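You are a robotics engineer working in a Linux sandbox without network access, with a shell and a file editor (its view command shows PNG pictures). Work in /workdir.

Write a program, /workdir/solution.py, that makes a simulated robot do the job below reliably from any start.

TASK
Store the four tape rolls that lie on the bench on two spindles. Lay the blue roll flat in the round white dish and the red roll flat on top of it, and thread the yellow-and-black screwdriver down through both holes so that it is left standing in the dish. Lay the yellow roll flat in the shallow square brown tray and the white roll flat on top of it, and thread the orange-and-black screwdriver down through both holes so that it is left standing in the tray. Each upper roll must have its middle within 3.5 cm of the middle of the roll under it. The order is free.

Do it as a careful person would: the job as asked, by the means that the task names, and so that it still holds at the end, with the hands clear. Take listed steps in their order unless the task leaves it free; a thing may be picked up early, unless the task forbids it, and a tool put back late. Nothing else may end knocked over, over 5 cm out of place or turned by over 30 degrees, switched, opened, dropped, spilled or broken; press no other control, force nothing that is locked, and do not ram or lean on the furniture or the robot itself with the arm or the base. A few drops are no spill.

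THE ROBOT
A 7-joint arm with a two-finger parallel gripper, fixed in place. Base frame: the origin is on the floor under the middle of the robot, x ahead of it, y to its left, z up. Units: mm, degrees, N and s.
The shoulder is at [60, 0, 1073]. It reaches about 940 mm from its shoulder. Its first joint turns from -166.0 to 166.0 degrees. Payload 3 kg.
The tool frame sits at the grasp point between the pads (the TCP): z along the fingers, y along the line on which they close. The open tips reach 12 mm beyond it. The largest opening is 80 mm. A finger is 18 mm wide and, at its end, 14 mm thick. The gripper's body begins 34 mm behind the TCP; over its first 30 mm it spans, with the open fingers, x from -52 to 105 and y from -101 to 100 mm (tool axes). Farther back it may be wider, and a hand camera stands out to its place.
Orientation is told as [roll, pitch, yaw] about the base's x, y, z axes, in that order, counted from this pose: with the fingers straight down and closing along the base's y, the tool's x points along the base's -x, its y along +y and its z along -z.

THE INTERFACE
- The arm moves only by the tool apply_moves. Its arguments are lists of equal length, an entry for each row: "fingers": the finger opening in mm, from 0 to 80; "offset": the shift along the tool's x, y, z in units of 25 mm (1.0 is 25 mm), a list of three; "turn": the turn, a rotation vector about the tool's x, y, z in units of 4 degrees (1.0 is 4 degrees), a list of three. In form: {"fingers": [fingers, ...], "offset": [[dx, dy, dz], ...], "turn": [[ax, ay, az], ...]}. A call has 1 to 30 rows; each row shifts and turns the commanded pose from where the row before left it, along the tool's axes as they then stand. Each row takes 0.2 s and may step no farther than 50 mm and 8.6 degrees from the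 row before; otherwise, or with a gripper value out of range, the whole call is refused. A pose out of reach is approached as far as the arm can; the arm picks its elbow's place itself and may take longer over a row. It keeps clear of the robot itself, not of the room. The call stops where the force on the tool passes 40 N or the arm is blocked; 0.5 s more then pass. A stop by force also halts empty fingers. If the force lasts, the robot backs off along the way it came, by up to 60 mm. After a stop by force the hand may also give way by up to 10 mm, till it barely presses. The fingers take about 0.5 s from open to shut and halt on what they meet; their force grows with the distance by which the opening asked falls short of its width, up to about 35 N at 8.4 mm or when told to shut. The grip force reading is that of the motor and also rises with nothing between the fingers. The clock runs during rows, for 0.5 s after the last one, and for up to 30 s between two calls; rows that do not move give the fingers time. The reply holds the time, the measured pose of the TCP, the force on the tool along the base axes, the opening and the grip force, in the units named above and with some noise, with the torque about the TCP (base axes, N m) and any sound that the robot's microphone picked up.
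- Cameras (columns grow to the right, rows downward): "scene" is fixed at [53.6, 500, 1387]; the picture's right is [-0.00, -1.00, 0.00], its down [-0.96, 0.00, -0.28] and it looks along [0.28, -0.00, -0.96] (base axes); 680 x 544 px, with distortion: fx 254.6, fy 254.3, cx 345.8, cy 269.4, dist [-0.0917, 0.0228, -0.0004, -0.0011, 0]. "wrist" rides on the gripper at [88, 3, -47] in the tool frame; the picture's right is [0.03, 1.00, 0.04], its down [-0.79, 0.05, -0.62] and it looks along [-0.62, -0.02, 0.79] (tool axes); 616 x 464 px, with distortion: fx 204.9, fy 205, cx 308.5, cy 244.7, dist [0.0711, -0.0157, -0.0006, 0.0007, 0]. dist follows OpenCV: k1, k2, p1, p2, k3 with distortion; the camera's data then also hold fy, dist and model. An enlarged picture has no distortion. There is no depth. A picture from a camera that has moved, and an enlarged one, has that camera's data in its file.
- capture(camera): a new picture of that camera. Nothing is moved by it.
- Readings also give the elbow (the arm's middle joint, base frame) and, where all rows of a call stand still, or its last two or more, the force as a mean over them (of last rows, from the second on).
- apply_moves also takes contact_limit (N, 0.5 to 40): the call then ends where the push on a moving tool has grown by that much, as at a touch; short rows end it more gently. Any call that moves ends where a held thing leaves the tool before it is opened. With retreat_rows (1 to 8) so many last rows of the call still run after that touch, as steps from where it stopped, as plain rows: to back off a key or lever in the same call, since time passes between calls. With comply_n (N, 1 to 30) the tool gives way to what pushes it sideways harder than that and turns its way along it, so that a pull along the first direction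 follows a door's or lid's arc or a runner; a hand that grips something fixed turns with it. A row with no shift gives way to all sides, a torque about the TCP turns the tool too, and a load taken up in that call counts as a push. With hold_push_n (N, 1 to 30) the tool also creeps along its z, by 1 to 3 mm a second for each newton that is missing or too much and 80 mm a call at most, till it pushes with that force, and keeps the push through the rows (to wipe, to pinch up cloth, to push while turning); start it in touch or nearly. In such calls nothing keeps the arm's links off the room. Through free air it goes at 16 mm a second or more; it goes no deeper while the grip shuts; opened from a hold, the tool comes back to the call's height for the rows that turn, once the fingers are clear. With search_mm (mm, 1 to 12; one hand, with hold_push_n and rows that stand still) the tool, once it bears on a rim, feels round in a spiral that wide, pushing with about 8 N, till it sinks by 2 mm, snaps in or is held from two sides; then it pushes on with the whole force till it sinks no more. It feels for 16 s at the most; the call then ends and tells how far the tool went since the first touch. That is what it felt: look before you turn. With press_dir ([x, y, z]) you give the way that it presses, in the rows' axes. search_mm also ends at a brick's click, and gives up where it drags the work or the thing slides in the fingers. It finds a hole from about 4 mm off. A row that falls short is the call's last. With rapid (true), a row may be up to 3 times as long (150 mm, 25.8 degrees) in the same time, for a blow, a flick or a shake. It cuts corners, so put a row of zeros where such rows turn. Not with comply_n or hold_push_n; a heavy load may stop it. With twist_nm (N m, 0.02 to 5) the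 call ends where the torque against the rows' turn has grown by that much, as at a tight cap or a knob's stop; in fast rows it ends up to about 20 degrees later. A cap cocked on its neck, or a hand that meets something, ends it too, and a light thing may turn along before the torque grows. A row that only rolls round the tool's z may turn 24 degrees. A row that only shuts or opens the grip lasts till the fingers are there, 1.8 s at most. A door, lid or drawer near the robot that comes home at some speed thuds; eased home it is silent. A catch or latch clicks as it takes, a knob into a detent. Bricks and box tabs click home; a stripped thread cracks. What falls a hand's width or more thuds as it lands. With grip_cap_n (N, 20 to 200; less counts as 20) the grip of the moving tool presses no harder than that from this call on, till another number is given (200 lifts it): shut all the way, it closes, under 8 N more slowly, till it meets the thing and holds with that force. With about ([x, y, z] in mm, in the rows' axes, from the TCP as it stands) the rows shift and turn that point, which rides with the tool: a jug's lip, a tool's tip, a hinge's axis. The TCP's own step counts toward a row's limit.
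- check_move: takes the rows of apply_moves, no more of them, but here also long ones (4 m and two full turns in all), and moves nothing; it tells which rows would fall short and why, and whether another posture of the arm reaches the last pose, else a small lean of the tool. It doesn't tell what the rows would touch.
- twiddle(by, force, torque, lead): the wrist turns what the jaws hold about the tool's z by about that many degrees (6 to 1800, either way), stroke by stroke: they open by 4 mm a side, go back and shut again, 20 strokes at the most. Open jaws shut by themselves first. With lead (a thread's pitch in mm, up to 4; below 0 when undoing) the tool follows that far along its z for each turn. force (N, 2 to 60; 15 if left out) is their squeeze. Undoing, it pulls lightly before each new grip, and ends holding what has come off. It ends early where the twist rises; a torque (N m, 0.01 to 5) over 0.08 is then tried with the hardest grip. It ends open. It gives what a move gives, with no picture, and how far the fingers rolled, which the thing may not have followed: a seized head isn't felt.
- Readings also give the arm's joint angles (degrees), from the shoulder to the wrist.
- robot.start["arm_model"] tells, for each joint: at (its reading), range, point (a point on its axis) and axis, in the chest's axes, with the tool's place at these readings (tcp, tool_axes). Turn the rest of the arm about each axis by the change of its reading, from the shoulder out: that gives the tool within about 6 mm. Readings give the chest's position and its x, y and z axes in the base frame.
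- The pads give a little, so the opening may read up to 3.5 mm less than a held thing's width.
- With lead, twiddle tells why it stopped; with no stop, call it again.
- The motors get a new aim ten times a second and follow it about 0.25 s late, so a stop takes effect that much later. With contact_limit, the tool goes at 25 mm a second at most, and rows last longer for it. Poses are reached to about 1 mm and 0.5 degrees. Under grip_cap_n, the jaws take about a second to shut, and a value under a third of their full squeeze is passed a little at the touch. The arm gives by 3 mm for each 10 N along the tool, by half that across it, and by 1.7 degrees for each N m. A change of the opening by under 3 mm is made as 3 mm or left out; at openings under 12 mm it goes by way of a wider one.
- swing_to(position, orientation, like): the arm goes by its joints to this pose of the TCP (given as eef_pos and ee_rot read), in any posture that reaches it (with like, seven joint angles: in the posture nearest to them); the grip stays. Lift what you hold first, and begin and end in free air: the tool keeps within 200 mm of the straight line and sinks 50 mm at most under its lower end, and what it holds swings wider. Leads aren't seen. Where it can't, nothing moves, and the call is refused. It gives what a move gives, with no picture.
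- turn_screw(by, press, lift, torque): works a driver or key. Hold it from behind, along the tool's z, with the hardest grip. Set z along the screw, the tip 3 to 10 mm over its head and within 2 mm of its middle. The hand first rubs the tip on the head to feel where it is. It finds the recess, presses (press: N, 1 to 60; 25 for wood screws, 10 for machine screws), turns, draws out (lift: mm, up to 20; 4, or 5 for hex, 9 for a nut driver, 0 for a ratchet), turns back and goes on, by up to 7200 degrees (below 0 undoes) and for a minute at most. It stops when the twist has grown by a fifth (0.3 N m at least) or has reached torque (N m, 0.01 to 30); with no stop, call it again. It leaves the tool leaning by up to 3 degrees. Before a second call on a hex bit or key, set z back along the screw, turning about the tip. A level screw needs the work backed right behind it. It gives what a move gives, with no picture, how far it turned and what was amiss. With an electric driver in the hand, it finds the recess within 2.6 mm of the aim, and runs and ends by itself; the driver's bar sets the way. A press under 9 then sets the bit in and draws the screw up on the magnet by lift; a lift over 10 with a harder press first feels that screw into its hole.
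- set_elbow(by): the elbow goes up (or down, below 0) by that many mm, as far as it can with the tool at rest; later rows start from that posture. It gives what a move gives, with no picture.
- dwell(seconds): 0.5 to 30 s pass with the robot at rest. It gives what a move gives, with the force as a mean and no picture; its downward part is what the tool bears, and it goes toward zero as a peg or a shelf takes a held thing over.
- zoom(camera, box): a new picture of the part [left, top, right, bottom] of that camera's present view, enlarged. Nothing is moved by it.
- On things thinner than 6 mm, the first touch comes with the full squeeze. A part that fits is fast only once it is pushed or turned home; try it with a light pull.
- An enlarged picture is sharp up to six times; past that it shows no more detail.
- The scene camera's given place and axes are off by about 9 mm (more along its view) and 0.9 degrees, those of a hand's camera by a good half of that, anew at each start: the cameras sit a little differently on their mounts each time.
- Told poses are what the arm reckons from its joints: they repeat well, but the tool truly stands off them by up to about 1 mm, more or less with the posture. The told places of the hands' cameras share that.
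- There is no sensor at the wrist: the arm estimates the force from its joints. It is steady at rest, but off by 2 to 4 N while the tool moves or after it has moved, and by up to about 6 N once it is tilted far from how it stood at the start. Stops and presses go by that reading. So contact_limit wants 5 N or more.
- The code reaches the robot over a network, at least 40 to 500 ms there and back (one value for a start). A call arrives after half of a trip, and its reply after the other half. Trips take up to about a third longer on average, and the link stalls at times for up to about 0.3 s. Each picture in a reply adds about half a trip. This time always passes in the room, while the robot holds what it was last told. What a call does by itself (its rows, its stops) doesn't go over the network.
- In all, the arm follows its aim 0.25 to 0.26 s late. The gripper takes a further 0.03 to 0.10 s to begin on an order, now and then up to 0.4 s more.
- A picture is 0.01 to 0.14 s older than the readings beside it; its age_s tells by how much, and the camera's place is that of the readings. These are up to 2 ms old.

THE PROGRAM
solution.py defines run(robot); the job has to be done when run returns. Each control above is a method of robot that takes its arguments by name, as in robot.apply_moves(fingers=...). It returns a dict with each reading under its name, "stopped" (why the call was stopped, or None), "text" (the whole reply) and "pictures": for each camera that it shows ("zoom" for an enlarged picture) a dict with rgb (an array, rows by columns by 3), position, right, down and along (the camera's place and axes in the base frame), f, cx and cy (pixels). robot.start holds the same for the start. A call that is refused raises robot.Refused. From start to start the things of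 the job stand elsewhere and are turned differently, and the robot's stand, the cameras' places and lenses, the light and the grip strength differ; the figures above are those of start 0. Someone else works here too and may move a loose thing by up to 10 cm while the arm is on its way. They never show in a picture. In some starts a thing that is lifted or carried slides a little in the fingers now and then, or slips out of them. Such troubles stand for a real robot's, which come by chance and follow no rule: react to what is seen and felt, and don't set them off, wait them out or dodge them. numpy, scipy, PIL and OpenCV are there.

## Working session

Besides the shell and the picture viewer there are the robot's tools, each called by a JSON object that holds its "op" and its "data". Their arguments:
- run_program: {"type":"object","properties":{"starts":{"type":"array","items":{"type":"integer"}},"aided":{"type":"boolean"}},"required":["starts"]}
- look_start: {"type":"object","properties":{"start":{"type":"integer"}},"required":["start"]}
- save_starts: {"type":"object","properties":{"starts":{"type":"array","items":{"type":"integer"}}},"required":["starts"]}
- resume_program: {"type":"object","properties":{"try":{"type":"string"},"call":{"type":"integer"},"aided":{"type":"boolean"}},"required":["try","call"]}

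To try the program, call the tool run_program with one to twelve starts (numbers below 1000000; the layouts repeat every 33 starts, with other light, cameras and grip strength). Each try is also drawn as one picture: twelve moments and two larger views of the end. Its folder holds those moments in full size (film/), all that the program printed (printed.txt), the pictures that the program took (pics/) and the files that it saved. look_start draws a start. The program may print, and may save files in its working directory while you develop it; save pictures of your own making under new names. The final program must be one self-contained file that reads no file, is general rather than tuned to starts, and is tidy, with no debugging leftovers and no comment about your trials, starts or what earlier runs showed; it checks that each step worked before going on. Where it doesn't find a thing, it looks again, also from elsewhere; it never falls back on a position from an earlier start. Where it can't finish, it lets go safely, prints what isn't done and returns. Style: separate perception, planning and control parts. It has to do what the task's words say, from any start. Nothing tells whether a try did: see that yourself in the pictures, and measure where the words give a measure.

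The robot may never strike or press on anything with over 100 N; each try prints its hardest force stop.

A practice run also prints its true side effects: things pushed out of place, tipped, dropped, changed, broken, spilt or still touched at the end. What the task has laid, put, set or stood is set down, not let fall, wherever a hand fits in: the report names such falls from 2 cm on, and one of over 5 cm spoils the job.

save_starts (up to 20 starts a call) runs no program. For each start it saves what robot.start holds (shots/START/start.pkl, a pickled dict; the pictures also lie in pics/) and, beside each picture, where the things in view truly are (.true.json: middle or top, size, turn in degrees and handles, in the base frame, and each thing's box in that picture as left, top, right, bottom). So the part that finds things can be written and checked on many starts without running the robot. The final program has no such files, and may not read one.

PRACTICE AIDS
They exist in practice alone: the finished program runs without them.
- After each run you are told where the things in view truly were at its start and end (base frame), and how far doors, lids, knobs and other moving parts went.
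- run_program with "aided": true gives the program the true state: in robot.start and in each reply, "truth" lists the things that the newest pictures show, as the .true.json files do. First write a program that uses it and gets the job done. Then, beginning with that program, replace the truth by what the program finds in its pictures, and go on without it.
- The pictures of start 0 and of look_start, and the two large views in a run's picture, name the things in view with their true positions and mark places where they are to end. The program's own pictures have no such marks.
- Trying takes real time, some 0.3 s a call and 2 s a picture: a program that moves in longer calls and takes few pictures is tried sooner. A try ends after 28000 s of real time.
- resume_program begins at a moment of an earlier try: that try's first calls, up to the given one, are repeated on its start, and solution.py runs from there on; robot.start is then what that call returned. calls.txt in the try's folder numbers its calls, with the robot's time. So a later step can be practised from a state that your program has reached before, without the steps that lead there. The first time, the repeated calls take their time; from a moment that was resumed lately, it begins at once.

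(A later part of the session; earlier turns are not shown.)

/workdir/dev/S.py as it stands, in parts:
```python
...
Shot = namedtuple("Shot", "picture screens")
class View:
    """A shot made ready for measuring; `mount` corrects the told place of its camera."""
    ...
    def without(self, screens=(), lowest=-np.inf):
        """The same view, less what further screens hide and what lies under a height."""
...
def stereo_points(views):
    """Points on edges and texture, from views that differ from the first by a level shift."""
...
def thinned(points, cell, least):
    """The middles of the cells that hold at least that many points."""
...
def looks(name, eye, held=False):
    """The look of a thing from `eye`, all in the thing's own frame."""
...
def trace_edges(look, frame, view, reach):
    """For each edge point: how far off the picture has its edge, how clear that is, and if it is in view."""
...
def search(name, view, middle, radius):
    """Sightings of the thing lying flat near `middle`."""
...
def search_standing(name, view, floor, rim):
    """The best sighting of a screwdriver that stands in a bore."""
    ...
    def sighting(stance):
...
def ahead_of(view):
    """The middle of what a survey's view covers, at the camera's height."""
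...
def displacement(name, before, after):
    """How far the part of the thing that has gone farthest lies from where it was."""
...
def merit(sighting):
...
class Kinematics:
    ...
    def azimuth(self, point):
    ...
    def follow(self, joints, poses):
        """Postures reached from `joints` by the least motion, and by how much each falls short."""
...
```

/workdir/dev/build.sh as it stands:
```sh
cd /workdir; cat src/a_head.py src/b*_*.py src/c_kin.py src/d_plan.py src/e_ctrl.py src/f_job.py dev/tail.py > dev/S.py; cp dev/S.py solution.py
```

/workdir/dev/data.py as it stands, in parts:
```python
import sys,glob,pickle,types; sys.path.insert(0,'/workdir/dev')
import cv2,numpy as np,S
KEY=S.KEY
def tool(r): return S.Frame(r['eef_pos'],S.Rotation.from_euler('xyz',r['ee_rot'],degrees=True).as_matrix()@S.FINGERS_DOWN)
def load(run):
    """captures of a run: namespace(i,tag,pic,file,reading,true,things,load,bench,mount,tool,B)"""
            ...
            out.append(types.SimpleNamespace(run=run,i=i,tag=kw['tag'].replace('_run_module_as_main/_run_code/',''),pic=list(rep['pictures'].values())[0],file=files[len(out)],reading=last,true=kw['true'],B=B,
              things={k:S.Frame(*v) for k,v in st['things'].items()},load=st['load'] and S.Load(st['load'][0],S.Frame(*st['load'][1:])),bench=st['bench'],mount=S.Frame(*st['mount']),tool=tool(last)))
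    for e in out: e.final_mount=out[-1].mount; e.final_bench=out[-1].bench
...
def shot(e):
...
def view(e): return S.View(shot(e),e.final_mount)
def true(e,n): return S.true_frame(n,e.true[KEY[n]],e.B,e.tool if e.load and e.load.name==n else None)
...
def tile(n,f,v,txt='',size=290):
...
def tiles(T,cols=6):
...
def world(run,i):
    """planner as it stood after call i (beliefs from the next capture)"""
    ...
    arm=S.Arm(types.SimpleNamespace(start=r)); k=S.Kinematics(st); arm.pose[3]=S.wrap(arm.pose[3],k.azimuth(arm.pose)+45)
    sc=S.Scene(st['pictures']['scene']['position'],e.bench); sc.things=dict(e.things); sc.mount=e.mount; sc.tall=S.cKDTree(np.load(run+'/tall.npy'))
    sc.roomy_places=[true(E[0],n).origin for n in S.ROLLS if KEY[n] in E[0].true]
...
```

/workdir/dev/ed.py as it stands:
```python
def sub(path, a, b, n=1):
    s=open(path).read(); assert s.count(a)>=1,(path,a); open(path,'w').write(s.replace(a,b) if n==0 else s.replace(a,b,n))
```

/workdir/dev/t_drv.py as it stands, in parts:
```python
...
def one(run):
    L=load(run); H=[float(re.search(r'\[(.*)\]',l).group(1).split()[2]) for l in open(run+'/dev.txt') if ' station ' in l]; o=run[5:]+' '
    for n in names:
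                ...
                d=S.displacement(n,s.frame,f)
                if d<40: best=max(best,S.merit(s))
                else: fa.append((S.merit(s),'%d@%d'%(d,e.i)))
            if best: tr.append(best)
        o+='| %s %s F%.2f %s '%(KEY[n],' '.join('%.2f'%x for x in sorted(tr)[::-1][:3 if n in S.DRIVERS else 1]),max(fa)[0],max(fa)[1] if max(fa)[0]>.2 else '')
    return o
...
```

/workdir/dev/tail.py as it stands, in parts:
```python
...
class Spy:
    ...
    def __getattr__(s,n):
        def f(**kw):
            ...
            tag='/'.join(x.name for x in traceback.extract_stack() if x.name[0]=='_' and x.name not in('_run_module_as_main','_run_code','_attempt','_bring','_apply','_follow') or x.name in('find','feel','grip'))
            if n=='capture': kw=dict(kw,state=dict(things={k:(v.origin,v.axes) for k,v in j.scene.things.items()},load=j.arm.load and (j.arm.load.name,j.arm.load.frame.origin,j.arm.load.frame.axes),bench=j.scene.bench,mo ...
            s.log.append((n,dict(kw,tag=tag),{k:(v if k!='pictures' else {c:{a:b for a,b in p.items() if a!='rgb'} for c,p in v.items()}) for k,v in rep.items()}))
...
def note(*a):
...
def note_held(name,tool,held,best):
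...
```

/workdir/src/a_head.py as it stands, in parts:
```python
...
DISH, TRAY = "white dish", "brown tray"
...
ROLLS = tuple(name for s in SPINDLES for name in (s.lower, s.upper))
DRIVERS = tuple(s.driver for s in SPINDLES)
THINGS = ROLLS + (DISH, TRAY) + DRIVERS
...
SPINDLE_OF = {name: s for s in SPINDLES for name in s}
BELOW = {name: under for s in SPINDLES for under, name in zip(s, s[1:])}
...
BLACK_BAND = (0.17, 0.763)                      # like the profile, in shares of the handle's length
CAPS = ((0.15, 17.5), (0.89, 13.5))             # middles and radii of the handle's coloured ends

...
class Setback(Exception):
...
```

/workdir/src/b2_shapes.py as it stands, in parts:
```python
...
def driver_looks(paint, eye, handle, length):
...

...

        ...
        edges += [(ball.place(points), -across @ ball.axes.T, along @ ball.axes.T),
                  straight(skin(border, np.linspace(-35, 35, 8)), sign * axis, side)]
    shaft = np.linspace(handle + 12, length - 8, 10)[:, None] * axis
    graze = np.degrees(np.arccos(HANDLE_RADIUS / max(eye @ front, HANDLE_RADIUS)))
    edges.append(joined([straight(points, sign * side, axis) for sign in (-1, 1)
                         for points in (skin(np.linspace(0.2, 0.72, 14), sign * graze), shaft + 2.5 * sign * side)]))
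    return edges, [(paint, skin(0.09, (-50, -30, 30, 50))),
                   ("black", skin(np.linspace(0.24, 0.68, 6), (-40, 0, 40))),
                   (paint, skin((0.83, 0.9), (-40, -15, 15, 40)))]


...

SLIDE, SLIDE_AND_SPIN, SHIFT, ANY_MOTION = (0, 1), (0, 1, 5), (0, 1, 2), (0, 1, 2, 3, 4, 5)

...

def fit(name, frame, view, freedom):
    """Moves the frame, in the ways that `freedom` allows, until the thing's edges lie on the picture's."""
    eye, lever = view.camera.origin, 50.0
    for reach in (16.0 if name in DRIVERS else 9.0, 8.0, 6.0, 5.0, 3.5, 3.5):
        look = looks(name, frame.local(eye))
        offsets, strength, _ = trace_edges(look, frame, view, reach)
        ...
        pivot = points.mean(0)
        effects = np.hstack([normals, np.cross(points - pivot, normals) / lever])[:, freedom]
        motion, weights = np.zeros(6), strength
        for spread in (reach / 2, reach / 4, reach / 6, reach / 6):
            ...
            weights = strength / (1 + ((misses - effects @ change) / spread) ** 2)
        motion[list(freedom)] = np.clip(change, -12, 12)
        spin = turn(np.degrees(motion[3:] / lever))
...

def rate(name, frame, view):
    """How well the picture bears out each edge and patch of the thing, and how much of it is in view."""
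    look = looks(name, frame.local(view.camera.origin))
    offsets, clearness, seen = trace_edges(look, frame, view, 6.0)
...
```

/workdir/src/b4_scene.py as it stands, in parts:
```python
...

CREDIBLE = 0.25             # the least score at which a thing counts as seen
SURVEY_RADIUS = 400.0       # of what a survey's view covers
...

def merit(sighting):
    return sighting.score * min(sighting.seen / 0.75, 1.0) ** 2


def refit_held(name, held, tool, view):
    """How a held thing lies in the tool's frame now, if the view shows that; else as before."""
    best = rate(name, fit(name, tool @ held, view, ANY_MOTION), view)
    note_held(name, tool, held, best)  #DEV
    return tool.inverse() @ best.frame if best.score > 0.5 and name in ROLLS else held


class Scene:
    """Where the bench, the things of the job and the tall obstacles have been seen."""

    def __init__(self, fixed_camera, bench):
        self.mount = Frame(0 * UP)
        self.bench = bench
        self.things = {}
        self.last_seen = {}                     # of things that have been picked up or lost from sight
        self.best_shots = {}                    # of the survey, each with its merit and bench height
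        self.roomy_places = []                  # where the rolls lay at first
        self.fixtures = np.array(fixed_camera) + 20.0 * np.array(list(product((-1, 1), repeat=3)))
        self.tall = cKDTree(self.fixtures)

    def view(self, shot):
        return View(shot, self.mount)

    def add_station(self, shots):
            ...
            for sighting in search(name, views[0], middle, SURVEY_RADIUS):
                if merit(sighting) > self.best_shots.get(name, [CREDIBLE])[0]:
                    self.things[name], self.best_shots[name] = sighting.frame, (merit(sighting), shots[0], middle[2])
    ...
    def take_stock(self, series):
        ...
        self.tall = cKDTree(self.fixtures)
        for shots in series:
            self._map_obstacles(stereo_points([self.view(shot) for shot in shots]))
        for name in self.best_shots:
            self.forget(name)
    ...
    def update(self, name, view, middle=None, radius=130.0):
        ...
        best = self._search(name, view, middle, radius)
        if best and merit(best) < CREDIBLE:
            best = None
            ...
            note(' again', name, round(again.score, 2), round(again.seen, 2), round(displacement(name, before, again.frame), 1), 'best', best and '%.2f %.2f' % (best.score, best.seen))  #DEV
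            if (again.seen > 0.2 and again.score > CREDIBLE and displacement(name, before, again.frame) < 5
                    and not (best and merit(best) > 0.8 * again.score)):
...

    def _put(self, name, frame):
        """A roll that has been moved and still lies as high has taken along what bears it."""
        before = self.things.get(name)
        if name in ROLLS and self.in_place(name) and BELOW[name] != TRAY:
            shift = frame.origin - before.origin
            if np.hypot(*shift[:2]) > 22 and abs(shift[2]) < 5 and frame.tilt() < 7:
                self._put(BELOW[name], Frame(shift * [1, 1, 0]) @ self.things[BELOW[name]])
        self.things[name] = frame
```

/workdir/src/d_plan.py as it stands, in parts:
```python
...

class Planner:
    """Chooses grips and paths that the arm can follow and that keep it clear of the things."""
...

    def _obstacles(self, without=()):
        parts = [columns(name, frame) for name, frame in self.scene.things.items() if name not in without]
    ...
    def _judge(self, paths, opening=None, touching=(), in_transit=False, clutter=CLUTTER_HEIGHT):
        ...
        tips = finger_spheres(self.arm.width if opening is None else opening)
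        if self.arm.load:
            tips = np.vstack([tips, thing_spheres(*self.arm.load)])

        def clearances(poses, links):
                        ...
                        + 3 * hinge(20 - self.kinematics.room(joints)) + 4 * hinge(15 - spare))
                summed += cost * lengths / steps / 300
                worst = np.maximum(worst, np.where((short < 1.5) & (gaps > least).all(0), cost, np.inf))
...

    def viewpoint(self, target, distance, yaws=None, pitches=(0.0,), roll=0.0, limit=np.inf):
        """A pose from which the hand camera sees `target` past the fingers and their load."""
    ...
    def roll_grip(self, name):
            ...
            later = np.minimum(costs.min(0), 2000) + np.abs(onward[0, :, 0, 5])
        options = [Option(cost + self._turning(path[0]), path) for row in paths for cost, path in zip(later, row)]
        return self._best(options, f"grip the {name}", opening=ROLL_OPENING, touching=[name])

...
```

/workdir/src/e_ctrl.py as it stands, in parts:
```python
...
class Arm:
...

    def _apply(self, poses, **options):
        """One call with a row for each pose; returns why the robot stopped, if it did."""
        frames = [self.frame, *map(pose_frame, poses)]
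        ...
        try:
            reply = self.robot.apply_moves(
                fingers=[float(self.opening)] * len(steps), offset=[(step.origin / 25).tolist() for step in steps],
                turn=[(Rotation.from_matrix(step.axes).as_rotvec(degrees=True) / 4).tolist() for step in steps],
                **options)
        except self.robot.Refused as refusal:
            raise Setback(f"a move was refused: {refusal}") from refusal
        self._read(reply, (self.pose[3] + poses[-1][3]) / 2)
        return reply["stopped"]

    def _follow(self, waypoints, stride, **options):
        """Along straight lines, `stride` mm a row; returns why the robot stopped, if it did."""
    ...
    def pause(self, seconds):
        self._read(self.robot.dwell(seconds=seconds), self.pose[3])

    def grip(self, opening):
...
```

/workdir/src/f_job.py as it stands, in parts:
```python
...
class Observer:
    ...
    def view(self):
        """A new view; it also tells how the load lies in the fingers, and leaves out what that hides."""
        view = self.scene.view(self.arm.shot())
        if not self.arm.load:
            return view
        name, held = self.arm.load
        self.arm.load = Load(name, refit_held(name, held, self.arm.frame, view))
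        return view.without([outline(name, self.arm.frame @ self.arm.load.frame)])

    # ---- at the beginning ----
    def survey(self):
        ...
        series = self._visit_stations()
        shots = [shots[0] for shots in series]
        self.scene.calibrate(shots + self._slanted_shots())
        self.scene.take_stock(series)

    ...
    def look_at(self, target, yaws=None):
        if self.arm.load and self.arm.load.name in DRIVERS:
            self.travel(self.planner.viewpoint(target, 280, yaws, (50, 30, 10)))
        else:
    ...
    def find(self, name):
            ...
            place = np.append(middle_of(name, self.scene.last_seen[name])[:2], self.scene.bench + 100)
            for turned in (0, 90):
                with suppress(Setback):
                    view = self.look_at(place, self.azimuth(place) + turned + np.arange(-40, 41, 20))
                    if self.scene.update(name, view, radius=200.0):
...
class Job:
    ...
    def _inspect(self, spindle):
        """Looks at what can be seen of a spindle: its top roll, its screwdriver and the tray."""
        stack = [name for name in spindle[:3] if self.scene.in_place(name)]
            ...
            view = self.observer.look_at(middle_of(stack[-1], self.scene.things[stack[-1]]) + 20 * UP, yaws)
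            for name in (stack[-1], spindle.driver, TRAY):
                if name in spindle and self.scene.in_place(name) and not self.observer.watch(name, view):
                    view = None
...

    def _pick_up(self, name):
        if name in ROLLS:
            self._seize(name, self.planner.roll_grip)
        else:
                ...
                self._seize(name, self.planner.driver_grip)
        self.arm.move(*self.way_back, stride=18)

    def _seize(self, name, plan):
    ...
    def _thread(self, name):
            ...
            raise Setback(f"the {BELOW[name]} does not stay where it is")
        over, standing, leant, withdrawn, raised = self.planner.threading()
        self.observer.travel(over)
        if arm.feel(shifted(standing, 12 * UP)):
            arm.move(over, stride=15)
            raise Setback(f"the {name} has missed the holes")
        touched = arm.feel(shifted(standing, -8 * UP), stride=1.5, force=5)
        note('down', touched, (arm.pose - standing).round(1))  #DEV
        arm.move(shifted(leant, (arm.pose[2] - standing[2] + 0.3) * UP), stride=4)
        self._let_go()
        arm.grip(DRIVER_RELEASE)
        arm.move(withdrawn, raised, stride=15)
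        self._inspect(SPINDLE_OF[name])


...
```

```bash
cd /workdir && cat > /tmp/t.py <<'EOF'
import sys,re; sys.path.insert(0,'dev')
from data import *
T=[]
for run in ['runs/011_start0']+['runs/012_start%d'%s for s in(1,3,6,7)]:
    L=load(run); H=[float(re.search(r'\[(.*)\]',l).group(1).split()[2]) for l in open(run+'/dev.txt') if ' station ' in l]
    for n in S.DRIVERS:
        c=[]
        for e,h in zip([e for e in L if '_visit' in e.tag][::4],H):
            v=S.View(shot(e),S.Frame([0,0,0])); m=S.ahead_of(v); m[2]=h
            c+=[(S.merit(s),s,v) for s in S.search(n,v,m,400)]
        _,s,v=max(c,key=lambda x:x[0]); lk=S.looks(n,s.frame.local(v.camera.origin)); o,st,seen=S.trace_edges(lk,s.frame,v,6.)
        T.append(tile(n,s.frame,v,' '.join('%.1f/%.1f'%(st[lk.numbers==j].mean(),(st/(1+(o/2.2)**4))[lk.numbers==j].mean()) for j in range(lk.numbers.max()+1)).replace('0.','.'),280))
tiles(T,5)
EOF
python3 /tmp/t.py
```

```text
(no output)
```

View /workdir/view/s.png

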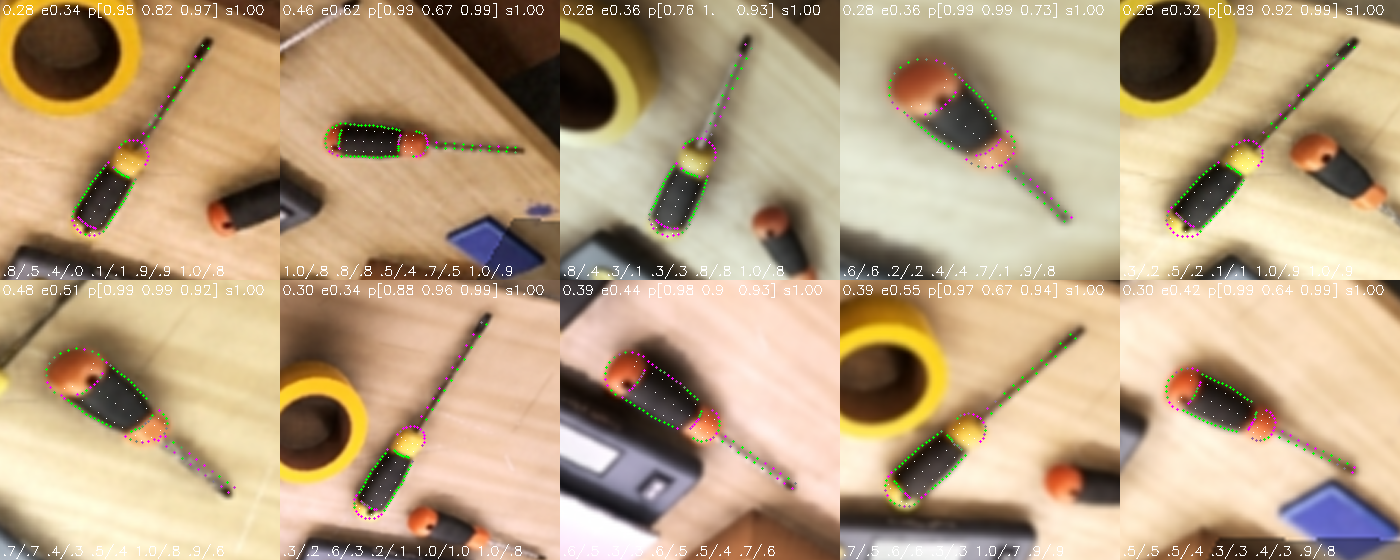

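```bash
cd /workdir && python3 - <<'EOF'
import sys; sys.path.insert(0,'dev')
from ed import sub
sub('src/b2_shapes.py','''    edges.append(joined([straight(points, sign * side, axis) for sign in (-1, 1)
                         for points in (skin(np.linspace(0.2, 0.72, 14), sign * graze), shaft + 2.5 * sign * side)]))
    return edges, [(paint, skin(0.09, (-50, -30, 30, 50))),
                   ("black", skin(np.linspace(0.24, 0.68, 6), (-40, 0, 40))),
                   (paint, skin((0.83, 0.9), (-40, -15, 15, 40)))]''','''    edges += [straight(points, sign * side, axis) for sign in (-1, 1)
              for points in (skin(np.linspace(0.2, 0.72, 12), sign * graze), shaft + 2.5 * sign * side)]
    return [joined(edges)], [(paint, skin(0.09, (-50, -30, 30, 50))),
                             ("black", skin(np.linspace(0.26, 0.66, 6), (-40, 0, 40))),
                             (paint, skin((0.83, 0.9), (-40, -15, 15, 40)))]''')
sub('src/a_head.py','(0.89, 13.5))','(0.89, 13.0))')
EOF
sh dev/build.sh; sed -i "s/if d<40: best/if d<40: best/; s/else: fa.append/elif S.level_distance(s.frame.place([50,0,0]),f.place([50,0,0]))>30: fa.append/" dev/t_drv.py; python3 - <<'EOF'
import sys; sys.path.insert(0,'/workdir/dev')
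from ed import sub
sub('/workdir/dev/t_drv.py',"            if best: tr","                else: fl.append(S.merit(s))\n            if best: tr")
sub('/workdir/dev/t_drv.py',"tr=[];","tr=[];fl=[0];")
sub('/workdir/dev/t_drv.py',"if max(fa)[0]>.2 else '')","if max(fa)[0]>.2 else '')+('flip%.2f '%max(fl) if max(fl) else '')")
EOF
python3 dev/t_drv.py d 011 012; python3 dev/t_drv.py r 011 012
```

```text
011_start0 | sy 0.60 0.49 0.32 F0.09  flip0.16 | so 0.56 0.56 0.49 F0.23 469@18 flip0.25 
012_start1 | sy 0.46 0.37 F0.12  flip0.12 | so 0.46 0.37 F0.12  flip0.15 
012_start2 | sy 0.61 0.59 0.50 F0.13  flip0.25 | so 0.52 0.48 F0.29 486@18 flip0.21 
012_start3 | sy 0.54 0.51 F0.11  flip0.27 | so 0.58 0.50 F0.11  flip0.23 
012_start4 | sy 0.50 0.46 0.39 F0.15  flip0.25 | so 0.54 F0.13  flip0.26 
012_start5 | sy 0.58 0.42 F0.10  flip0.14 | so 0.59 0.52 F0.16  flip0.26 
012_start6 | sy 0.52 0.49 F0.05  flip0.25 | so 0.47 0.39 F0.17  flip0.25 
012_start7 | sy 0.49 0.45 0.36 F0.07  flip0.21 | so 0.45 0.40 F0.24 447@18 flip0.25 
012_start8 | sy 0.60 0.58 F0.25 799@34 flip0.22 | so 0.57 0.57 0.51 F0.06  flip0.29 
011_start0 | blue 0.75 F0.02  | red 0.64 F0.09  | yellow 0.91 F0.07  | white 0.93 F0.43 573@26 flip0.00 | dish 0.97 F0.43 192@2 | tray 0.94 F0.30 47@2 
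012_start1 | blue 0.81 F0.03  | red 0.68 F0.07  | yellow 0.69 F0.13  | white 0.94 F0.41 208@26 | dish 0.91 F0.28 241@18 | tray 0.87 F0.15  
012_start2 | blue 0.81 F0.02  | red 0.79 F0.05  | yellow 0.82 F0.34 489@10 | white 0.97 F0.10  | dish 0.98 F0.33 170@10 | tray 0.78 F0.17  
012_start3 | blue 0.75 F0.02  | red 0.75 F0.11  | yellow 0.87 F0.09  flip0.07 | white 0.97 F0.05  | dish 0.97 F0.40 245@2 flip0.26 | tray 0.91 F0.21 869@26 
012_start4 | blue 0.80 F0.01  | red 0.75 F0.08  | yellow 0.88 F0.18  flip0.12 | white 0.97 F0.45 541@18 | dish 0.99 F0.41 210@10 | tray 0.92 F0.20 269@18 
012_start5 | blue 0.93 F0.01  | red 0.90 F0.13  | yellow 0.87 F0.07  | white 0.97 F0.09  | dish 0.99 F0.44 181@26 | tray 0.92 F0.30 202@2 
012_start6 | blue 0.83 F0.04  | red 0.91 F0.13  flip0.06 | yellow 0.74 F0.04  | white 0.97 F0.15  | dish 0.98 F0.43 198@2 | tray 0.83 F0.33 1219@34 
012_start7 | blue 0.78 F0.01  | red 0.60 F0.09  | yellow 0.82 F0.07  | white 0.94 F0.35 202@26 | dish 0.90 F0.34 155@26 | tray 0.88 F0.12  
012_start8 | blue 0.90 F0.03  | red 0.83 F0.13  flip0.05 | yellow 0.96 F0.17  | white 0.96 F0.15  | dish 0.98 F0.32 175@26 | tray 0.93 F0.29 447@10 
```

```bash
cd /workdir && python3 - <<'EOF'
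import sys; sys.path.insert(0,'dev')
from ed import sub
sub('src/b2_shapes.py','''def fit(name, frame, view, freedom):
    """Moves the frame, in the ways that `freedom` allows, until the thing's edges lie on the picture's."""
    eye, lever = view.camera.origin, 50.0
    for reach in (16.0 if name in DRIVERS else 9.0, 8.0, 6.0, 5.0, 3.5, 3.5):
        look = looks(name, frame.local(eye))''','''def fit(name, frame, view, freedom, tool=None):
    """Moves the frame, in the ways that `freedom` allows, until the thing's edges lie on the picture's.

    The ways are along and about the base's axes, or the tool's if that holds the thing.
    """
    eye, lever = view.camera.origin, 50.0
    ways = np.kron(np.eye(2), tool.axes if tool else np.eye(3))[:, freedom]
    for reach in (12.0 if name in DRIVERS else 9.0, 8.0, 6.0, 5.0, 3.5, 3.5)[2 if tool else 0:]:
        look = looks(name, frame.local(eye), bool(tool))''')
sub('src/b2_shapes.py',' / lever])[:, freedom]\n        motion, weights = np.zeros(6), strength',' / lever]) @ ways\n        weights = strength')
sub('src/b2_shapes.py','motion[list(freedom)] = np.clip(change, -12, 12)','motion = ways @ np.clip(change, -12, 12)')
sub('src/b2_shapes.py','def rate(name, frame, view):','def rate(name, frame, view, held=False):')
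sub('src/b2_shapes.py','look = looks(name, frame.local(view.camera.origin))','look = looks(name, frame.local(view.camera.origin), held)')
sub('src/b2_shapes.py','SLIDE, SLIDE_AND_SPIN, SHIFT, ANY_MOTION = (0, 1), (0, 1, 5), (0, 1, 2), (0, 1, 2, 3, 4, 5)','''# Ways in which a thing may move: 0 to 2 are shifts along x, y and z, 3 to 5 turns about them.
SLIDE, SLIDE_AND_SPIN, SHIFT, BETWEEN_PADS, ANY_MOTION = (0, 1), (0, 1, 5), (0, 1, 2), (0, 1, 2, 4), range(6)''')
EOF
sh dev/build.sh
cat > dev/t_held.py <<'EOF'
import sys,re; sys.path.insert(0,'dev')
from data import *
T=[]
for run in sorted(r for a in sys.argv[2:] for r in glob.glob('runs/'+a+'*')):
    o=run[5:]
    for e in load(run):
        if not e.load or (e.load.name in S.DRIVERS)!=(sys.argv[1]=='d'): continue
        n,held=e.load; sh=shot(e); v=S.View(sh._replace(screens=sh.screens[:1]),e.final_mount)
        c=[S.rate(n,S.fit(n,e.tool@S.Frame([0,0,dz],S.turn([0,a,0]))@held,v,S.BETWEEN_PADS,e.tool),v,True) for a in(0,-7,7,-14,14) for dz in(0,6,-6)]
        def d(s): m=e.tool.inverse()@s.frame@held.inverse(); return '%.2f p%.0f x%.0f z%.0f'%(s.score,S.Rotation.from_matrix(m.axes).as_rotvec(degrees=True)[1],m.origin[0],m.origin[2])
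        b=max(c,key=lambda s:s.score); tl=e.true[KEY[n]]['tilt']
        o+=' | %s%s %s'%(KEY[n][:2],'(%d)'%tl if tl>1 and n in S.ROLLS else '',d(c[0]))+(' > '+d(b) if S.displacement(n,b.frame,c[0].frame)>2.5 else '')
    print(o)
EOF
python3 dev/t_held.py r 011 012; python3 dev/t_held.py d 011 012
python3 - <<'EOF'
import glob,collections,numpy as np
D=collections.defaultdict(list)
for f in glob.glob('/workdir/runs/01[12]*/dev.txt'):
    T=open(f).read().split('STEP',1)[1].split('\n')
    for l in T:
        w=l.split()
        if len(w)>5 and w[1]=='seen': D[w[2]+' '+w[3]].append((float(w[4]),float(w[5])))
for k,v in D.items(): print(k,len(v),sorted(v)[:4],'least seen',min(x[1] for x in v))
EOF
```

```text
011_start0 | bl 0.90 p0 x0 z1 | ye 0.74 p-0 x-0 z0 | re 0.78 p0 x-1 z1 | wh 0.90 p-0 x-1 z1
012_start1 | bl 0.80 p-1 x3 z1 | ye 0.83 p1 x2 z1 | re 0.82 p0 x-3 z1 | wh 0.89 p-0 x-1 z1
012_start2 | bl 0.91 p-0 x-1 z1 | ye 0.81 p-0 x-2 z1 | re 0.82 p0 x2 z1 | wh 0.92 p-1 x-0 z0
012_start3 | bl 0.85 p-0 x-1 z-0 | ye 0.87 p-0 x-1 z1 | re 0.83 p-0 x2 z-0 | wh 0.92 p-0 x0 z0
012_start4 | bl 0.94 p-0 x1 z0 | ye 0.89 p-1 x2 z-1 | re(11) 0.61 p5 x7 z-2 > 0.89 p11 x3 z6 | wh 0.87 p-1 x1 z0
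012_start5 | bl 0.94 p-0 x-1 z0 | ye 0.89 p-0 x4 z-0 | wh(11) 0.89 p10 x1 z4
012_start6 | bl 0.92 p-0 x-1 z0 | ye 0.91 p-0 x-0 z1 | re 0.83 p0 x0 z1 | wh 0.87 p-0 x-2 z1
012_start7 | bl 0.89 p0 x-0 z1 | ye 0.82 p0 x3 z0 | re 0.78 p0 x1 z1 | wh 0.88 p-1 x0 z1
012_start8 | bl 0.85 p0 x2 z1 | re 0.88 p-0 x2 z1
011_start0 | sy 0.21 p2 x3 z-1 | so 0.35 p0 x3 z-1 > 0.37 p3 x3 z-1
012_start1 | sy 0.35 p1 x3 z-1 > 0.37 p4 x4 z-1 | so 0.36 p1 x1 z-0
012_start2 | sy 0.47 p1 x3 z-0 | so 0.43 p0 x2 z-1
012_start3 | sy 0.50 p-1 x2 z-1 | so 0.55 p-1 x3 z-1
012_start4 | sy 0.47 p-0 x2 z-1
012_start5 | so 0.27 p-1 x3 z-2 > 0.34 p-10 x1 z-1
012_start6 | sy 0.37 p1 x1 z-0
012_start7 | sy 0.41 p1 x2 z-1 > 0.41 p3 x3 z-1 | so 0.41 p-0 x1 z-1
012_start8
blue roll 36 [(0.63, 1.0), (0.71, 0.41), (0.71, 0.44), (0.71, 0.57)] least seen 0.41
white dish 9 [(0.93, 0.67), (0.93, 0.68), (0.96, 0.67), (0.98, 0.53)] least seen 0.53
yellow roll 32 [(0.46, 1.0), (0.55, 0.79), (0.56, 1.0), (0.66, 0.79)] least seen 0.52
brown tray 24 [(0.33, 1.0), (0.47, 0.66), (0.51, 0.57), (0.62, 0.61)] least seen 0.31
red roll 49 [(0.33, 1.0), (0.36, 1.0), (0.4, 1.0), (0.41, 1.0)] least seen 0.77
white roll 50 [(0.64, 0.85), (0.7, 0.74), (0.7, 1.0), (0.74, 0.77)] least seen 0.74
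yellow screwdriver 26 [(0.27, 1.0), (0.31, 1.0), (0.34, 0.65), (0.36, 0.63)] least seen 0.63
orange screwdriver 31 [(0.33, 1.0), (0.34, 0.65), (0.35, 1.0), (0.37, 0.65)] least seen 0.65
```

```bash
cd /workdir && cat > /tmp/t.py <<'EOF'
import sys,re; sys.path.insert(0,'dev')
from data import *
T=[]
for run in ['runs/011_start0']+['runs/012_start%d'%s for s in(1,5,7,6)]:
    for e in load(run):
        if not e.load or e.load.name not in S.DRIVERS: continue
        n,held=e.load; sh=shot(e); v=S.View(sh._replace(screens=sh.screens[:1]),e.final_mount)
        T.append(tile(n,S.fit(n,e.tool@held,v,S.BETWEEN_PADS,e.tool),v,run[-6:],340))
tiles(T,4)
EOF
python3 /tmp/t.py
```

```text
(no output)
```

View /workdir/view/s.png

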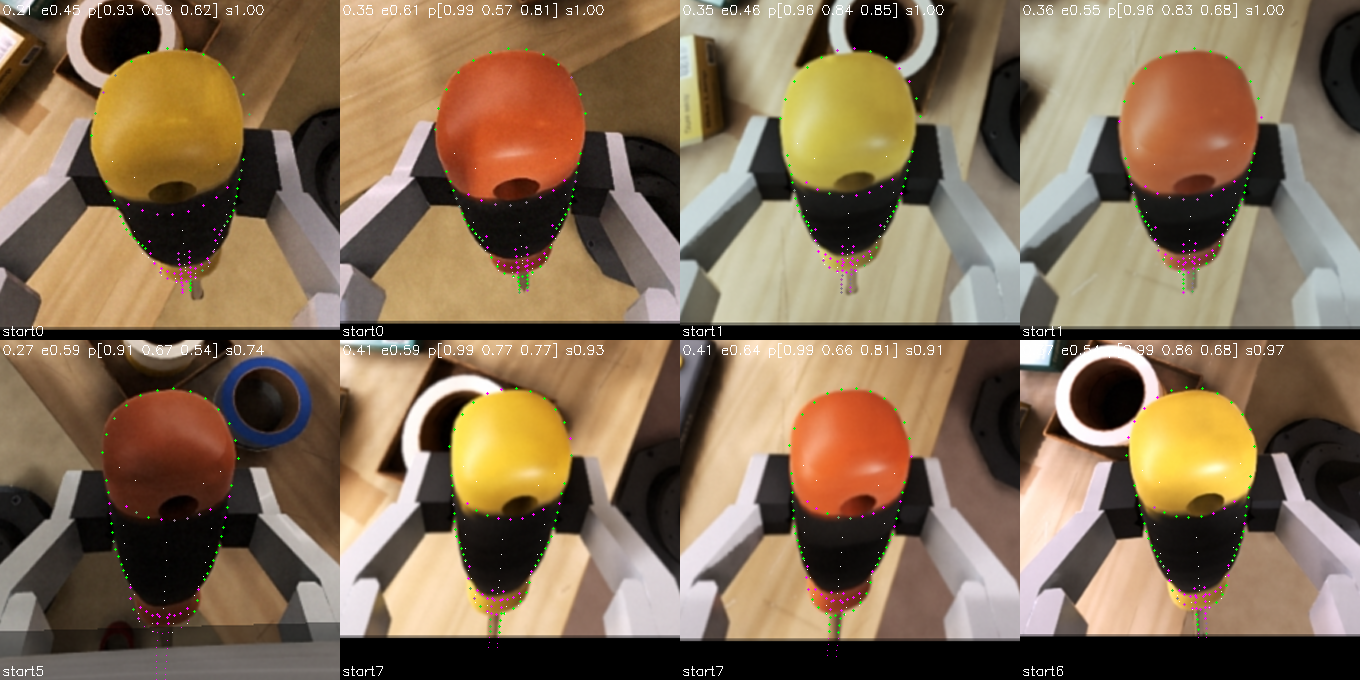

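```bash
cd /workdir && python3 - <<'EOF'
import sys; sys.path.insert(0,'dev')
from ed import sub
sub('src/b2_shapes.py','straight(skin(border, np.linspace(-35, 35, 8)), sign * axis, side)]','straight(skin(border, np.linspace(-35, 35, 8)), ahead, side)]')
sub('src/b2_shapes.py','''    graze = np''','''    shaft = shaft[(np.linalg.norm(np.cross(ball.origin - eye, unit(shaft - eye)), axis=1) > radius + 2) | (ray[0] < 0)]
    graze = np''')
sub('src/b2_shapes.py','(0, 1, 2, 4), range(6)','(0, 1, 2, 4, 5), range(6)')
EOF
sh dev/build.sh; python3 dev/t_held.py d 011 012; python3 dev/t_held.py r 012_start[45];  python3 dev/t_drv.py d 011 012 | cut -c1-100
```

```text
011_start0 | sy 0.35 p1 x3 z-1 | so 0.41 p0 x2 z-1
012_start1 | sy 0.57 p1 x2 z0 > 0.64 p2 x2 z0 | so 0.45 p0 x1 z-0 > 0.58 p5 x4 z-1
012_start2 | sy 0.60 p1 x3 z0 | so 0.51 p0 x2 z-1 > 0.66 p3 x4 z-2
012_start3 | sy 0.51 p-1 x2 z-1 | so 0.52 p-1 x3 z-1
012_start4 | sy 0.40 p-1 x2 z-1
012_start5 | so 0.43 p-0 x3 z-1
012_start6 | sy 0.55 p1 x1 z-0
012_start7 | sy 0.52 p1 x2 z-1 | so 0.54 p0 x1 z-1
012_start8
012_start4 | bl 0.94 p-0 x-2 z0 | ye 0.88 p-1 x3 z-1 | re(11) 0.59 p4 x15 z-3 > 0.91 p11 x4 z6 | wh 0.87 p-1 x1 z0
012_start5 | bl 0.94 p-0 x-1 z0 | ye 0.90 p-0 x4 z-0 | wh(11) 0.91 p10 x4 z5
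011_start0 | sy 0.62 0.49 0.32 F0.09  flip0.14 | so 0.56 0.55 0.49 F0.23 469@18 flip0.28 
012_start1 | sy 0.48 0.39 F0.12  flip0.08 | so 0.51 0.39 F0.14  flip0.15 
012_start2 | sy 0.65 0.60 0.51 F0.13  flip0.28 | so 0.50 0.47 F0.29 486@18 flip0.21 
012_start3 | sy 0.55 0.51 F0.11  flip0.26 | so 0.60 0.53 F0.11  flip0.23 
012_start4 | sy 0.53 0.47 0.40 F0.15  flip0.23 | so 0.53 F0.12  flip0.26 
012_start5 | sy 0.59 0.42 F0.12  flip0.16 | so 0.59 0.53 F0.19  flip0.26 
012_start6 | sy 0.54 0.49 F0.05  flip0.26 | so 0.49 0.43 F0.17  flip0.25 
012_start7 | sy 0.50 0.48 0.35 F0.08  flip0.21 | so 0.45 0.41 F0.24 447@18 flip0.25 
012_start8 | sy 0.62 0.60 F0.26 799@34 flip0.21 | so 0.61 0.58 0.52 F0.06  flip0.29 
```

```bash
cd /workdir && python3 - <<'EOF'
import sys; sys.path.insert(0,'dev')
from ed import sub
s=open('src/b4_scene.py').read()
a=s.index('def merit'); b=s.index('class Scene')
s=s[:a]+'''def merit(sighting):
    return sighting.score * min(sighting.seen / 0.7, 1.0) ** 2


def refit_held(name, held, tool, view):
    """How a held thing lies in the tool's frame now; as before, unless the view shows otherwise."""
    kept, *slid = (rate(name, fit(name, tool @ Frame(sunk * UP, turn([0, tipped, 0])) @ held, view, BETWEEN_PADS, tool),
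                        view, held=True)
                   for sunk, tipped in product((0, 6, 12, -6), (0, -7, 7, -14, 14, -22, 22)))
    best = max(slid, key=merit)
    if merit(best) < merit(kept) + 0.15:
        best = kept
    note_held(name, tool, held, best)  #DEV
    noticeable = name in ROLLS or displacement(name, tool @ held, best.frame) > 6
    return tool.inverse() @ best.frame if best.score > 0.3 and noticeable else held


def front_edge(surface):
    """The frame on the edge of the bench nearest to the robot, with x across the bench."""
    normals = heading(np.arange(0.0, 360.0, 2.0))
    distances = np.percentile(surface @ normals.T, 1.0, axis=0)
    best = np.argmax(distances)
    return Frame(distances[best] * normals[best], turn(bearing(normals[best]) * UP))


'''+s[b:]
open('src/b4_scene.py','w').write(s)
sub('src/b4_scene.py','CREDIBLE = 0.25             # the least score at which a thing counts as seen','''# The least score at which a thing counts as seen; plain things have more look-alikes.
CREDIBLE = {**dict.fromkeys(THINGS, 0.25), **dict.fromkeys(DRIVERS, 0.3), "white roll": 0.45, DISH: 0.5, TRAY: 0.38}''')
sub('src/b4_scene.py','[CREDIBLE])[0]','[CREDIBLE[name]])[0]')
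sub('src/b4_scene.py','< CREDIBLE:','< CREDIBLE[name]:')
sub('src/b4_scene.py','> CREDIBLE and','> CREDIBLE[name] and')
sub('src/b4_scene.py','''        for shots in series:
            self._map_obstacles(stereo_points([self.view(shot) for shot in shots]))
''','''        clouds = [stereo_points([self.view(shot) for shot in shots]) for shots in series]
        for points in clouds:
            self._map_obstacles(points)
        points = np.vstack(clouds)
        self.front = front_edge(thinned(points[np.abs(points[:, 2] - self.bench) < 5] * [1, 1, 0], 12.0, 10))
        note('front', self.front.origin.round(), round(bearing(self.front.origin)))  #DEV
''')
sub('src/b4_scene.py','''        self.things = {}
''','''        self.front = None
        self.things = {}
''')
sub('src/b4_scene.py','''        if best:
            self._put(name, best.frame)
''','''        if best:
            self._put(name, best.frame, view)
''')
sub('src/b4_scene.py','''    def _put(self, name, frame):
        """A roll that has been moved and still lies as high has taken along what bears it."""
        before = self.things.get(name)
        if name in ROLLS and self.in_place(name) and BELOW[name] != TRAY:
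            shift = frame.origin - before.origin
            if np.hypot(*shift[:2]) > 22 and abs(shift[2]) < 5 and frame.tilt() < 7:
                self._put(BELOW[name], Frame(shift * [1, 1, 0]) @ self.things[BELOW[name]])
        self.things[name] = frame
''','''    def _put(self, name, frame, view):
        """A roll that has been moved and still lies as high has taken along what bears it."""
        stacked = name in ROLLS and self.in_place(name)
        before, self.things[name] = self.things.get(name), frame
        if stacked and level_distance(frame.origin, before.origin) > 22 and abs(frame.origin - before.origin)[2] < 5:
            if BELOW[name] == TRAY:
                self.update(TRAY, view)
            else:
                self._put(BELOW[name], Frame((frame.origin - before.origin) * [1, 1, 0]) @ self.things[BELOW[name]], view)
''')
# planner
sub('src/d_plan.py','''    def _obstacles(self''','''    def _brink(self, points):
        """Cost of holding a thing where, if it slipped, it would come down at these points."""
        inside = np.maximum(self.scene.front.local(points)[..., 0], -20.0)
        return hinge(110 - inside) + 4 * hinge(50 - inside)

    def _obstacles(self''')
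sub('src/d_plan.py','''                summed += cost''','''                if self.arm.load:
                    cost += self._brink(poses[:, :3]) / 3
                summed += cost''')
sub('src/d_plan.py','''        options = [Option(cost + self._turning(path[0]), path) for row in paths for cost, path in zip(later, row)]
''','''        middle = middle_of(name, self.scene.things[name])
        swung = middle + 1.5 * (paths[:, :, -1, :3] - middle)       # a slipping roll swings past its pinch
        options = [Option(cost + self._turning(path[0]), path)
                   for cost, path in zip((later + self._brink(swung)).ravel(), paths.reshape(-1, 3, 6))]
''')
sub('src/d_plan.py','''    def viewpoint(''','''    def rest_pose(self):
        """A pose in free air at which the upper arm stands upright, so that it can turn about itself."""
        options = []
        for aside, (radius, height) in product((0, -15, 15, -30, 30), ((545, -30), (515, -90), (565, 30))):
            yaw = self.kinematics.azimuth(self.arm.pose) + aside
            options.append(Option(abs(aside) / 3 + abs(height + 30) / 6,
                                  [make_pose(self.kinematics.shoulder + radius * heading(yaw) + height * UP, yaw)]))
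        return self._best(options, "straighten the arm")[0]

    def viewpoint(''')
sub('src/d_plan.py','''class Planner:''','''def compensated(pose, before, after):
    """The pose that puts a load where `pose` would have, had it not slid in the fingers."""
    return frame_pose(pose_frame(pose) @ before.frame @ after.frame.inverse(), pose[3])


class Planner:''')
# control
sub('src/e_ctrl.py','''        try:
            reply = self.robot.apply_moves(
                fingers=[float(self.opening)] * len(steps), offset=[(step.origin / 25).tolist() for step in steps],
                turn=[(Rotation.from_matrix(step.axes).as_rotvec(degrees=True) / 4).tolist() for step in steps],
                **options)
        except self.robot.Refused as refusal:
            raise Setback(f"a move was refused: {refusal}") from refusal
        self._read(reply, (self.pose[3] + poses[-1][3]) / 2)
        return reply["stopped"]
''','''        return self._call(self.robot.apply_moves, (self.pose[3] + poses[-1][3]) / 2,
                          fingers=[float(self.opening)] * len(steps),
                          offset=[(step.origin / 25).tolist() for step in steps],
                          turn=[(Rotation.from_matrix(step.axes).as_rotvec(degrees=True) / 4).tolist() for step in steps],
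                          **options)
''')
sub('src/e_ctrl.py','''    def _apply(''','''    def _call(self, control, near_yaw, **arguments):
        """Returns why the robot stopped, if it did."""
        try:
            reply = control(**arguments)
        except self.robot.Refused as refusal:
            raise Setback(f"a move was refused: {refusal}") from refusal
        self._read(reply, near_yaw)
        return reply["stopped"]

    def _apply(''')
sub('src/e_ctrl.py','"""One call with a row for each pose; returns why the robot stopped, if it did."""','"""One call with a row for each pose."""')
sub('src/e_ctrl.py','''        self._read(self.robot.dwell(seconds=seconds), self.pose[3])
''','''        self._call(self.robot.dwell, self.pose[3], seconds=seconds)

    def twisted(self):
        """Whether the arm has drifted into a posture in which it would soon meet the ends of its joints."""
        return self.joints[1] < 0 or abs(self.joints[2]) > 35

    def untwist(self):
        """Raises the elbow and turns the upper arm straight, with the tool at rest."""
        self._call(self.robot.set_elbow, self.pose[3], by=300)
        note('untwist', self.joints, self.pose.round())  #DEV
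        swivel, lean, twist, *others = self.joints.tolist()
        self._call(self.robot.swing_to, self.pose[3], position=self.frame.origin.tolist(),
                   orientation=Rotation.from_matrix(self.frame.axes @ FINGERS_DOWN).as_euler("xyz", degrees=True).tolist(),
                   like=[wrap(swivel + twist), float(lean * np.cos(np.radians(twist))), 0.0, *others])
        note('untwisted', self.joints, self.pose.round())  #DEV
''')
# job
sub('src/f_job.py','''        view = self.scene.view(self.arm.shot())
        if not self.arm.load:
            return view
        name, held = self.arm.load
        self.arm.load = Load(name, refit_held(name, held, self.arm.frame, view))
        return view.without([outline(name, self.arm.frame @ self.arm.load.frame)])
''','''        shot = self.arm.shot()
        if self.arm.load:
            name, held = self.arm.load
            held = refit_held(name, held, self.arm.frame, self.scene.view(Shot(shot.picture, shot.screens[:1])))
            self.arm.load = Load(name, held)
            shot.screens.append(outline(name, self.arm.frame @ held))
        return self.scene.view(shot)

    def straighten_arm(self):
        if self.arm.twisted():
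            with suppress(Setback):
                self.travel(self.planner.rest_pose())
                self.arm.untwist()
''')
sub('src/f_job.py','''        shots = [shots[0] for shots in series]
        self.scene.calibrate(shots + self._slanted_shots())
''','''        self.straighten_arm()
        self.scene.calibrate([shots[0] for shots in series] + self._slanted_shots())
''')
sub('src/f_job.py','''            for turned in (0, 90):''','''            for turned in (-40, 40, 120):''')
sub('src/f_job.py','np.arange(-40, 41, 20))','np.array([0, -15, 15]))')
sub('src/f_job.py','(target, 280, yaws','(target, 240, yaws')
sub('src/f_job.py','''    def _pick_up(self, name):
''','''    def _pick_up(self, name):
        self.observer.straighten_arm()
''')
sub('src/f_job.py','''        self.arm.move(*self.way_back, stride=18)
''','''        if self.arm.feel(*self.way_back, force=12):
            raise Setback(f"the {name} has caught on something")
''')
sub('src/f_job.py','''        over, standing, leant, withdrawn, raised = self.planner.threading()
        self.observer.travel(over)
        if arm.feel(shifted(standing, 12 * UP)):
            arm.move(over, stride=15)
            raise Setback(f"the {name} has missed the holes")
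        touched = arm.feel(shifted(standing, -8 * UP), stride=1.5, force=5)
        note('down', touched, (arm.pose - standing).round(1))  #DEV
        arm.move(shifted(leant, (arm.pose[2] - standing[2] + 0.3) * UP), stride=4)
        self._let_go()
        arm.grip(DRIVER_RELEASE)
        arm.move(withdrawn, raised, stride=15)
        self._inspect(SPINDLE_OF[name])
''','''        over, standing, leant, *away = self.planner.threading()
        planned = arm.load
        self.observer.travel(over)
        self.observer.view()
        over, entered = (compensated(pose, planned, arm.load) for pose in (over, shifted(standing, 14 * UP)))
        if arm.feel(over, entered):
            arm.move(over, stride=15)
            raise Setback(f"the {name} has missed the holes")
        self.observer.view()
        standing, release = (compensated(pose, planned, arm.load) for pose in (standing, leant))
        if not arm.feel(shifted(standing, 14 * UP), shifted(standing, -12 * UP), stride=1.5, force=5):
            arm.move(over, stride=15)
            raise Setback(f"the {name} has found no floor to stand on")
        note('down', (arm.pose - standing).round(1))  #DEV
        arm.move(shifted(release, (arm.pose[2] - standing[2] + 0.3) * UP), stride=4)
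        self._let_go()
        arm.grip(DRIVER_RELEASE)
        arm.move(*(pose + release - leant for pose in away), stride=15)
        self._inspect(SPINDLE_OF[name])
''')
sub('src/f_job.py','''            for name in (stack[-1], spindle.driver, TRAY):
                if name in spindle and self''','''            for name in (stack[-1], spindle.driver):
                if self''')
sub('src/f_job.py','its top roll, its screwdriver and the tray','its top roll and its screwdriver')
sub('dev/tail.py',"mount=(j.scene","front=j.scene.front and (j.scene.front.origin,j.scene.front.axes),mount=(j.scene")
sub('dev/data.py',"bench=st['bench'],","bench=st['bench'],front=st.get('front') and S.Frame(*st['front']),")
sub('dev/data.py',"sc.mount=e.mount;","sc.mount=e.mount; sc.front=e.front;")
EOF
sh dev/build.sh
cat > /tmp/t.py <<'EOF'
import sys,re; sys.path.insert(0,'dev')
from data import *
for s in (2,4,7,1,5):
    run='runs/012_start%d'%s; o=run[5:]
    for n in S.DRIVERS:
        o+=' | '+KEY[n]; k=0
        for e in load(run):
            x=e.true.get(KEY[n])
            if e.load or not x or x['tilt']<50 or k>5 or S.BELOW[n] not in e.things or S.level_distance(e.tool.origin,x['centre'])>130: continue
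            sc=S.Scene([0,0,0],e.bench); sc.things=dict(e.things); b=S.search_standing(n,view(e),*sc.bore(n)); k+=1
            o+=' %.2f(%.0f)'%(S.merit(b),S.displacement(n,b.frame,true(e,n)))
    print(o)
P,e=world('runs/012_start6',0)
for r,h in((545,-30),(515,-90),(565,30)):
    j=np.array([[0,0,0,130,0,70,0.]])
    for i in range(9): j,sh=P.kinematics.follow(j,S.make_pose(P.kinematics.shoulder+[r,0,h],0)[None])
    print(j.round(),sh)
EOF
python3 /tmp/t.py
```

```text
012_start2 | sy 0.53(5) 0.31(9) 0.34(4) 0.43(4) 0.09(10) 0.38(5) | so 0.58(5) 0.65(6) 0.60(7) 0.55(6) 0.58(5) 0.62(6)
012_start4 | sy 0.32(6) 0.23(8) 0.22(8) 0.04(10) 0.27(5) | so
012_start7 | sy 0.31(4) 0.21(5) 0.03(4) 0.03(4) 0.02(8) 0.03(2) | so 0.44(4) 0.47(5) 0.18(19) 0.56(4)
012_start1 | sy 0.55(8) 0.38(8) 0.58(5) | so 0.65(5) 0.56(5) 0.62(4) 0.56(6)
012_start5 | sy | so 0.68(4) 0.62(4)
[[  0.   1.   0. 121.   0.  57.  -0.]] [0.]
[[  0.   1.   0. 131.   0.  48.  -0.]] [0.]
[[  0.   2.   0. 112.   0.  67.  -0.]] [0.]
```

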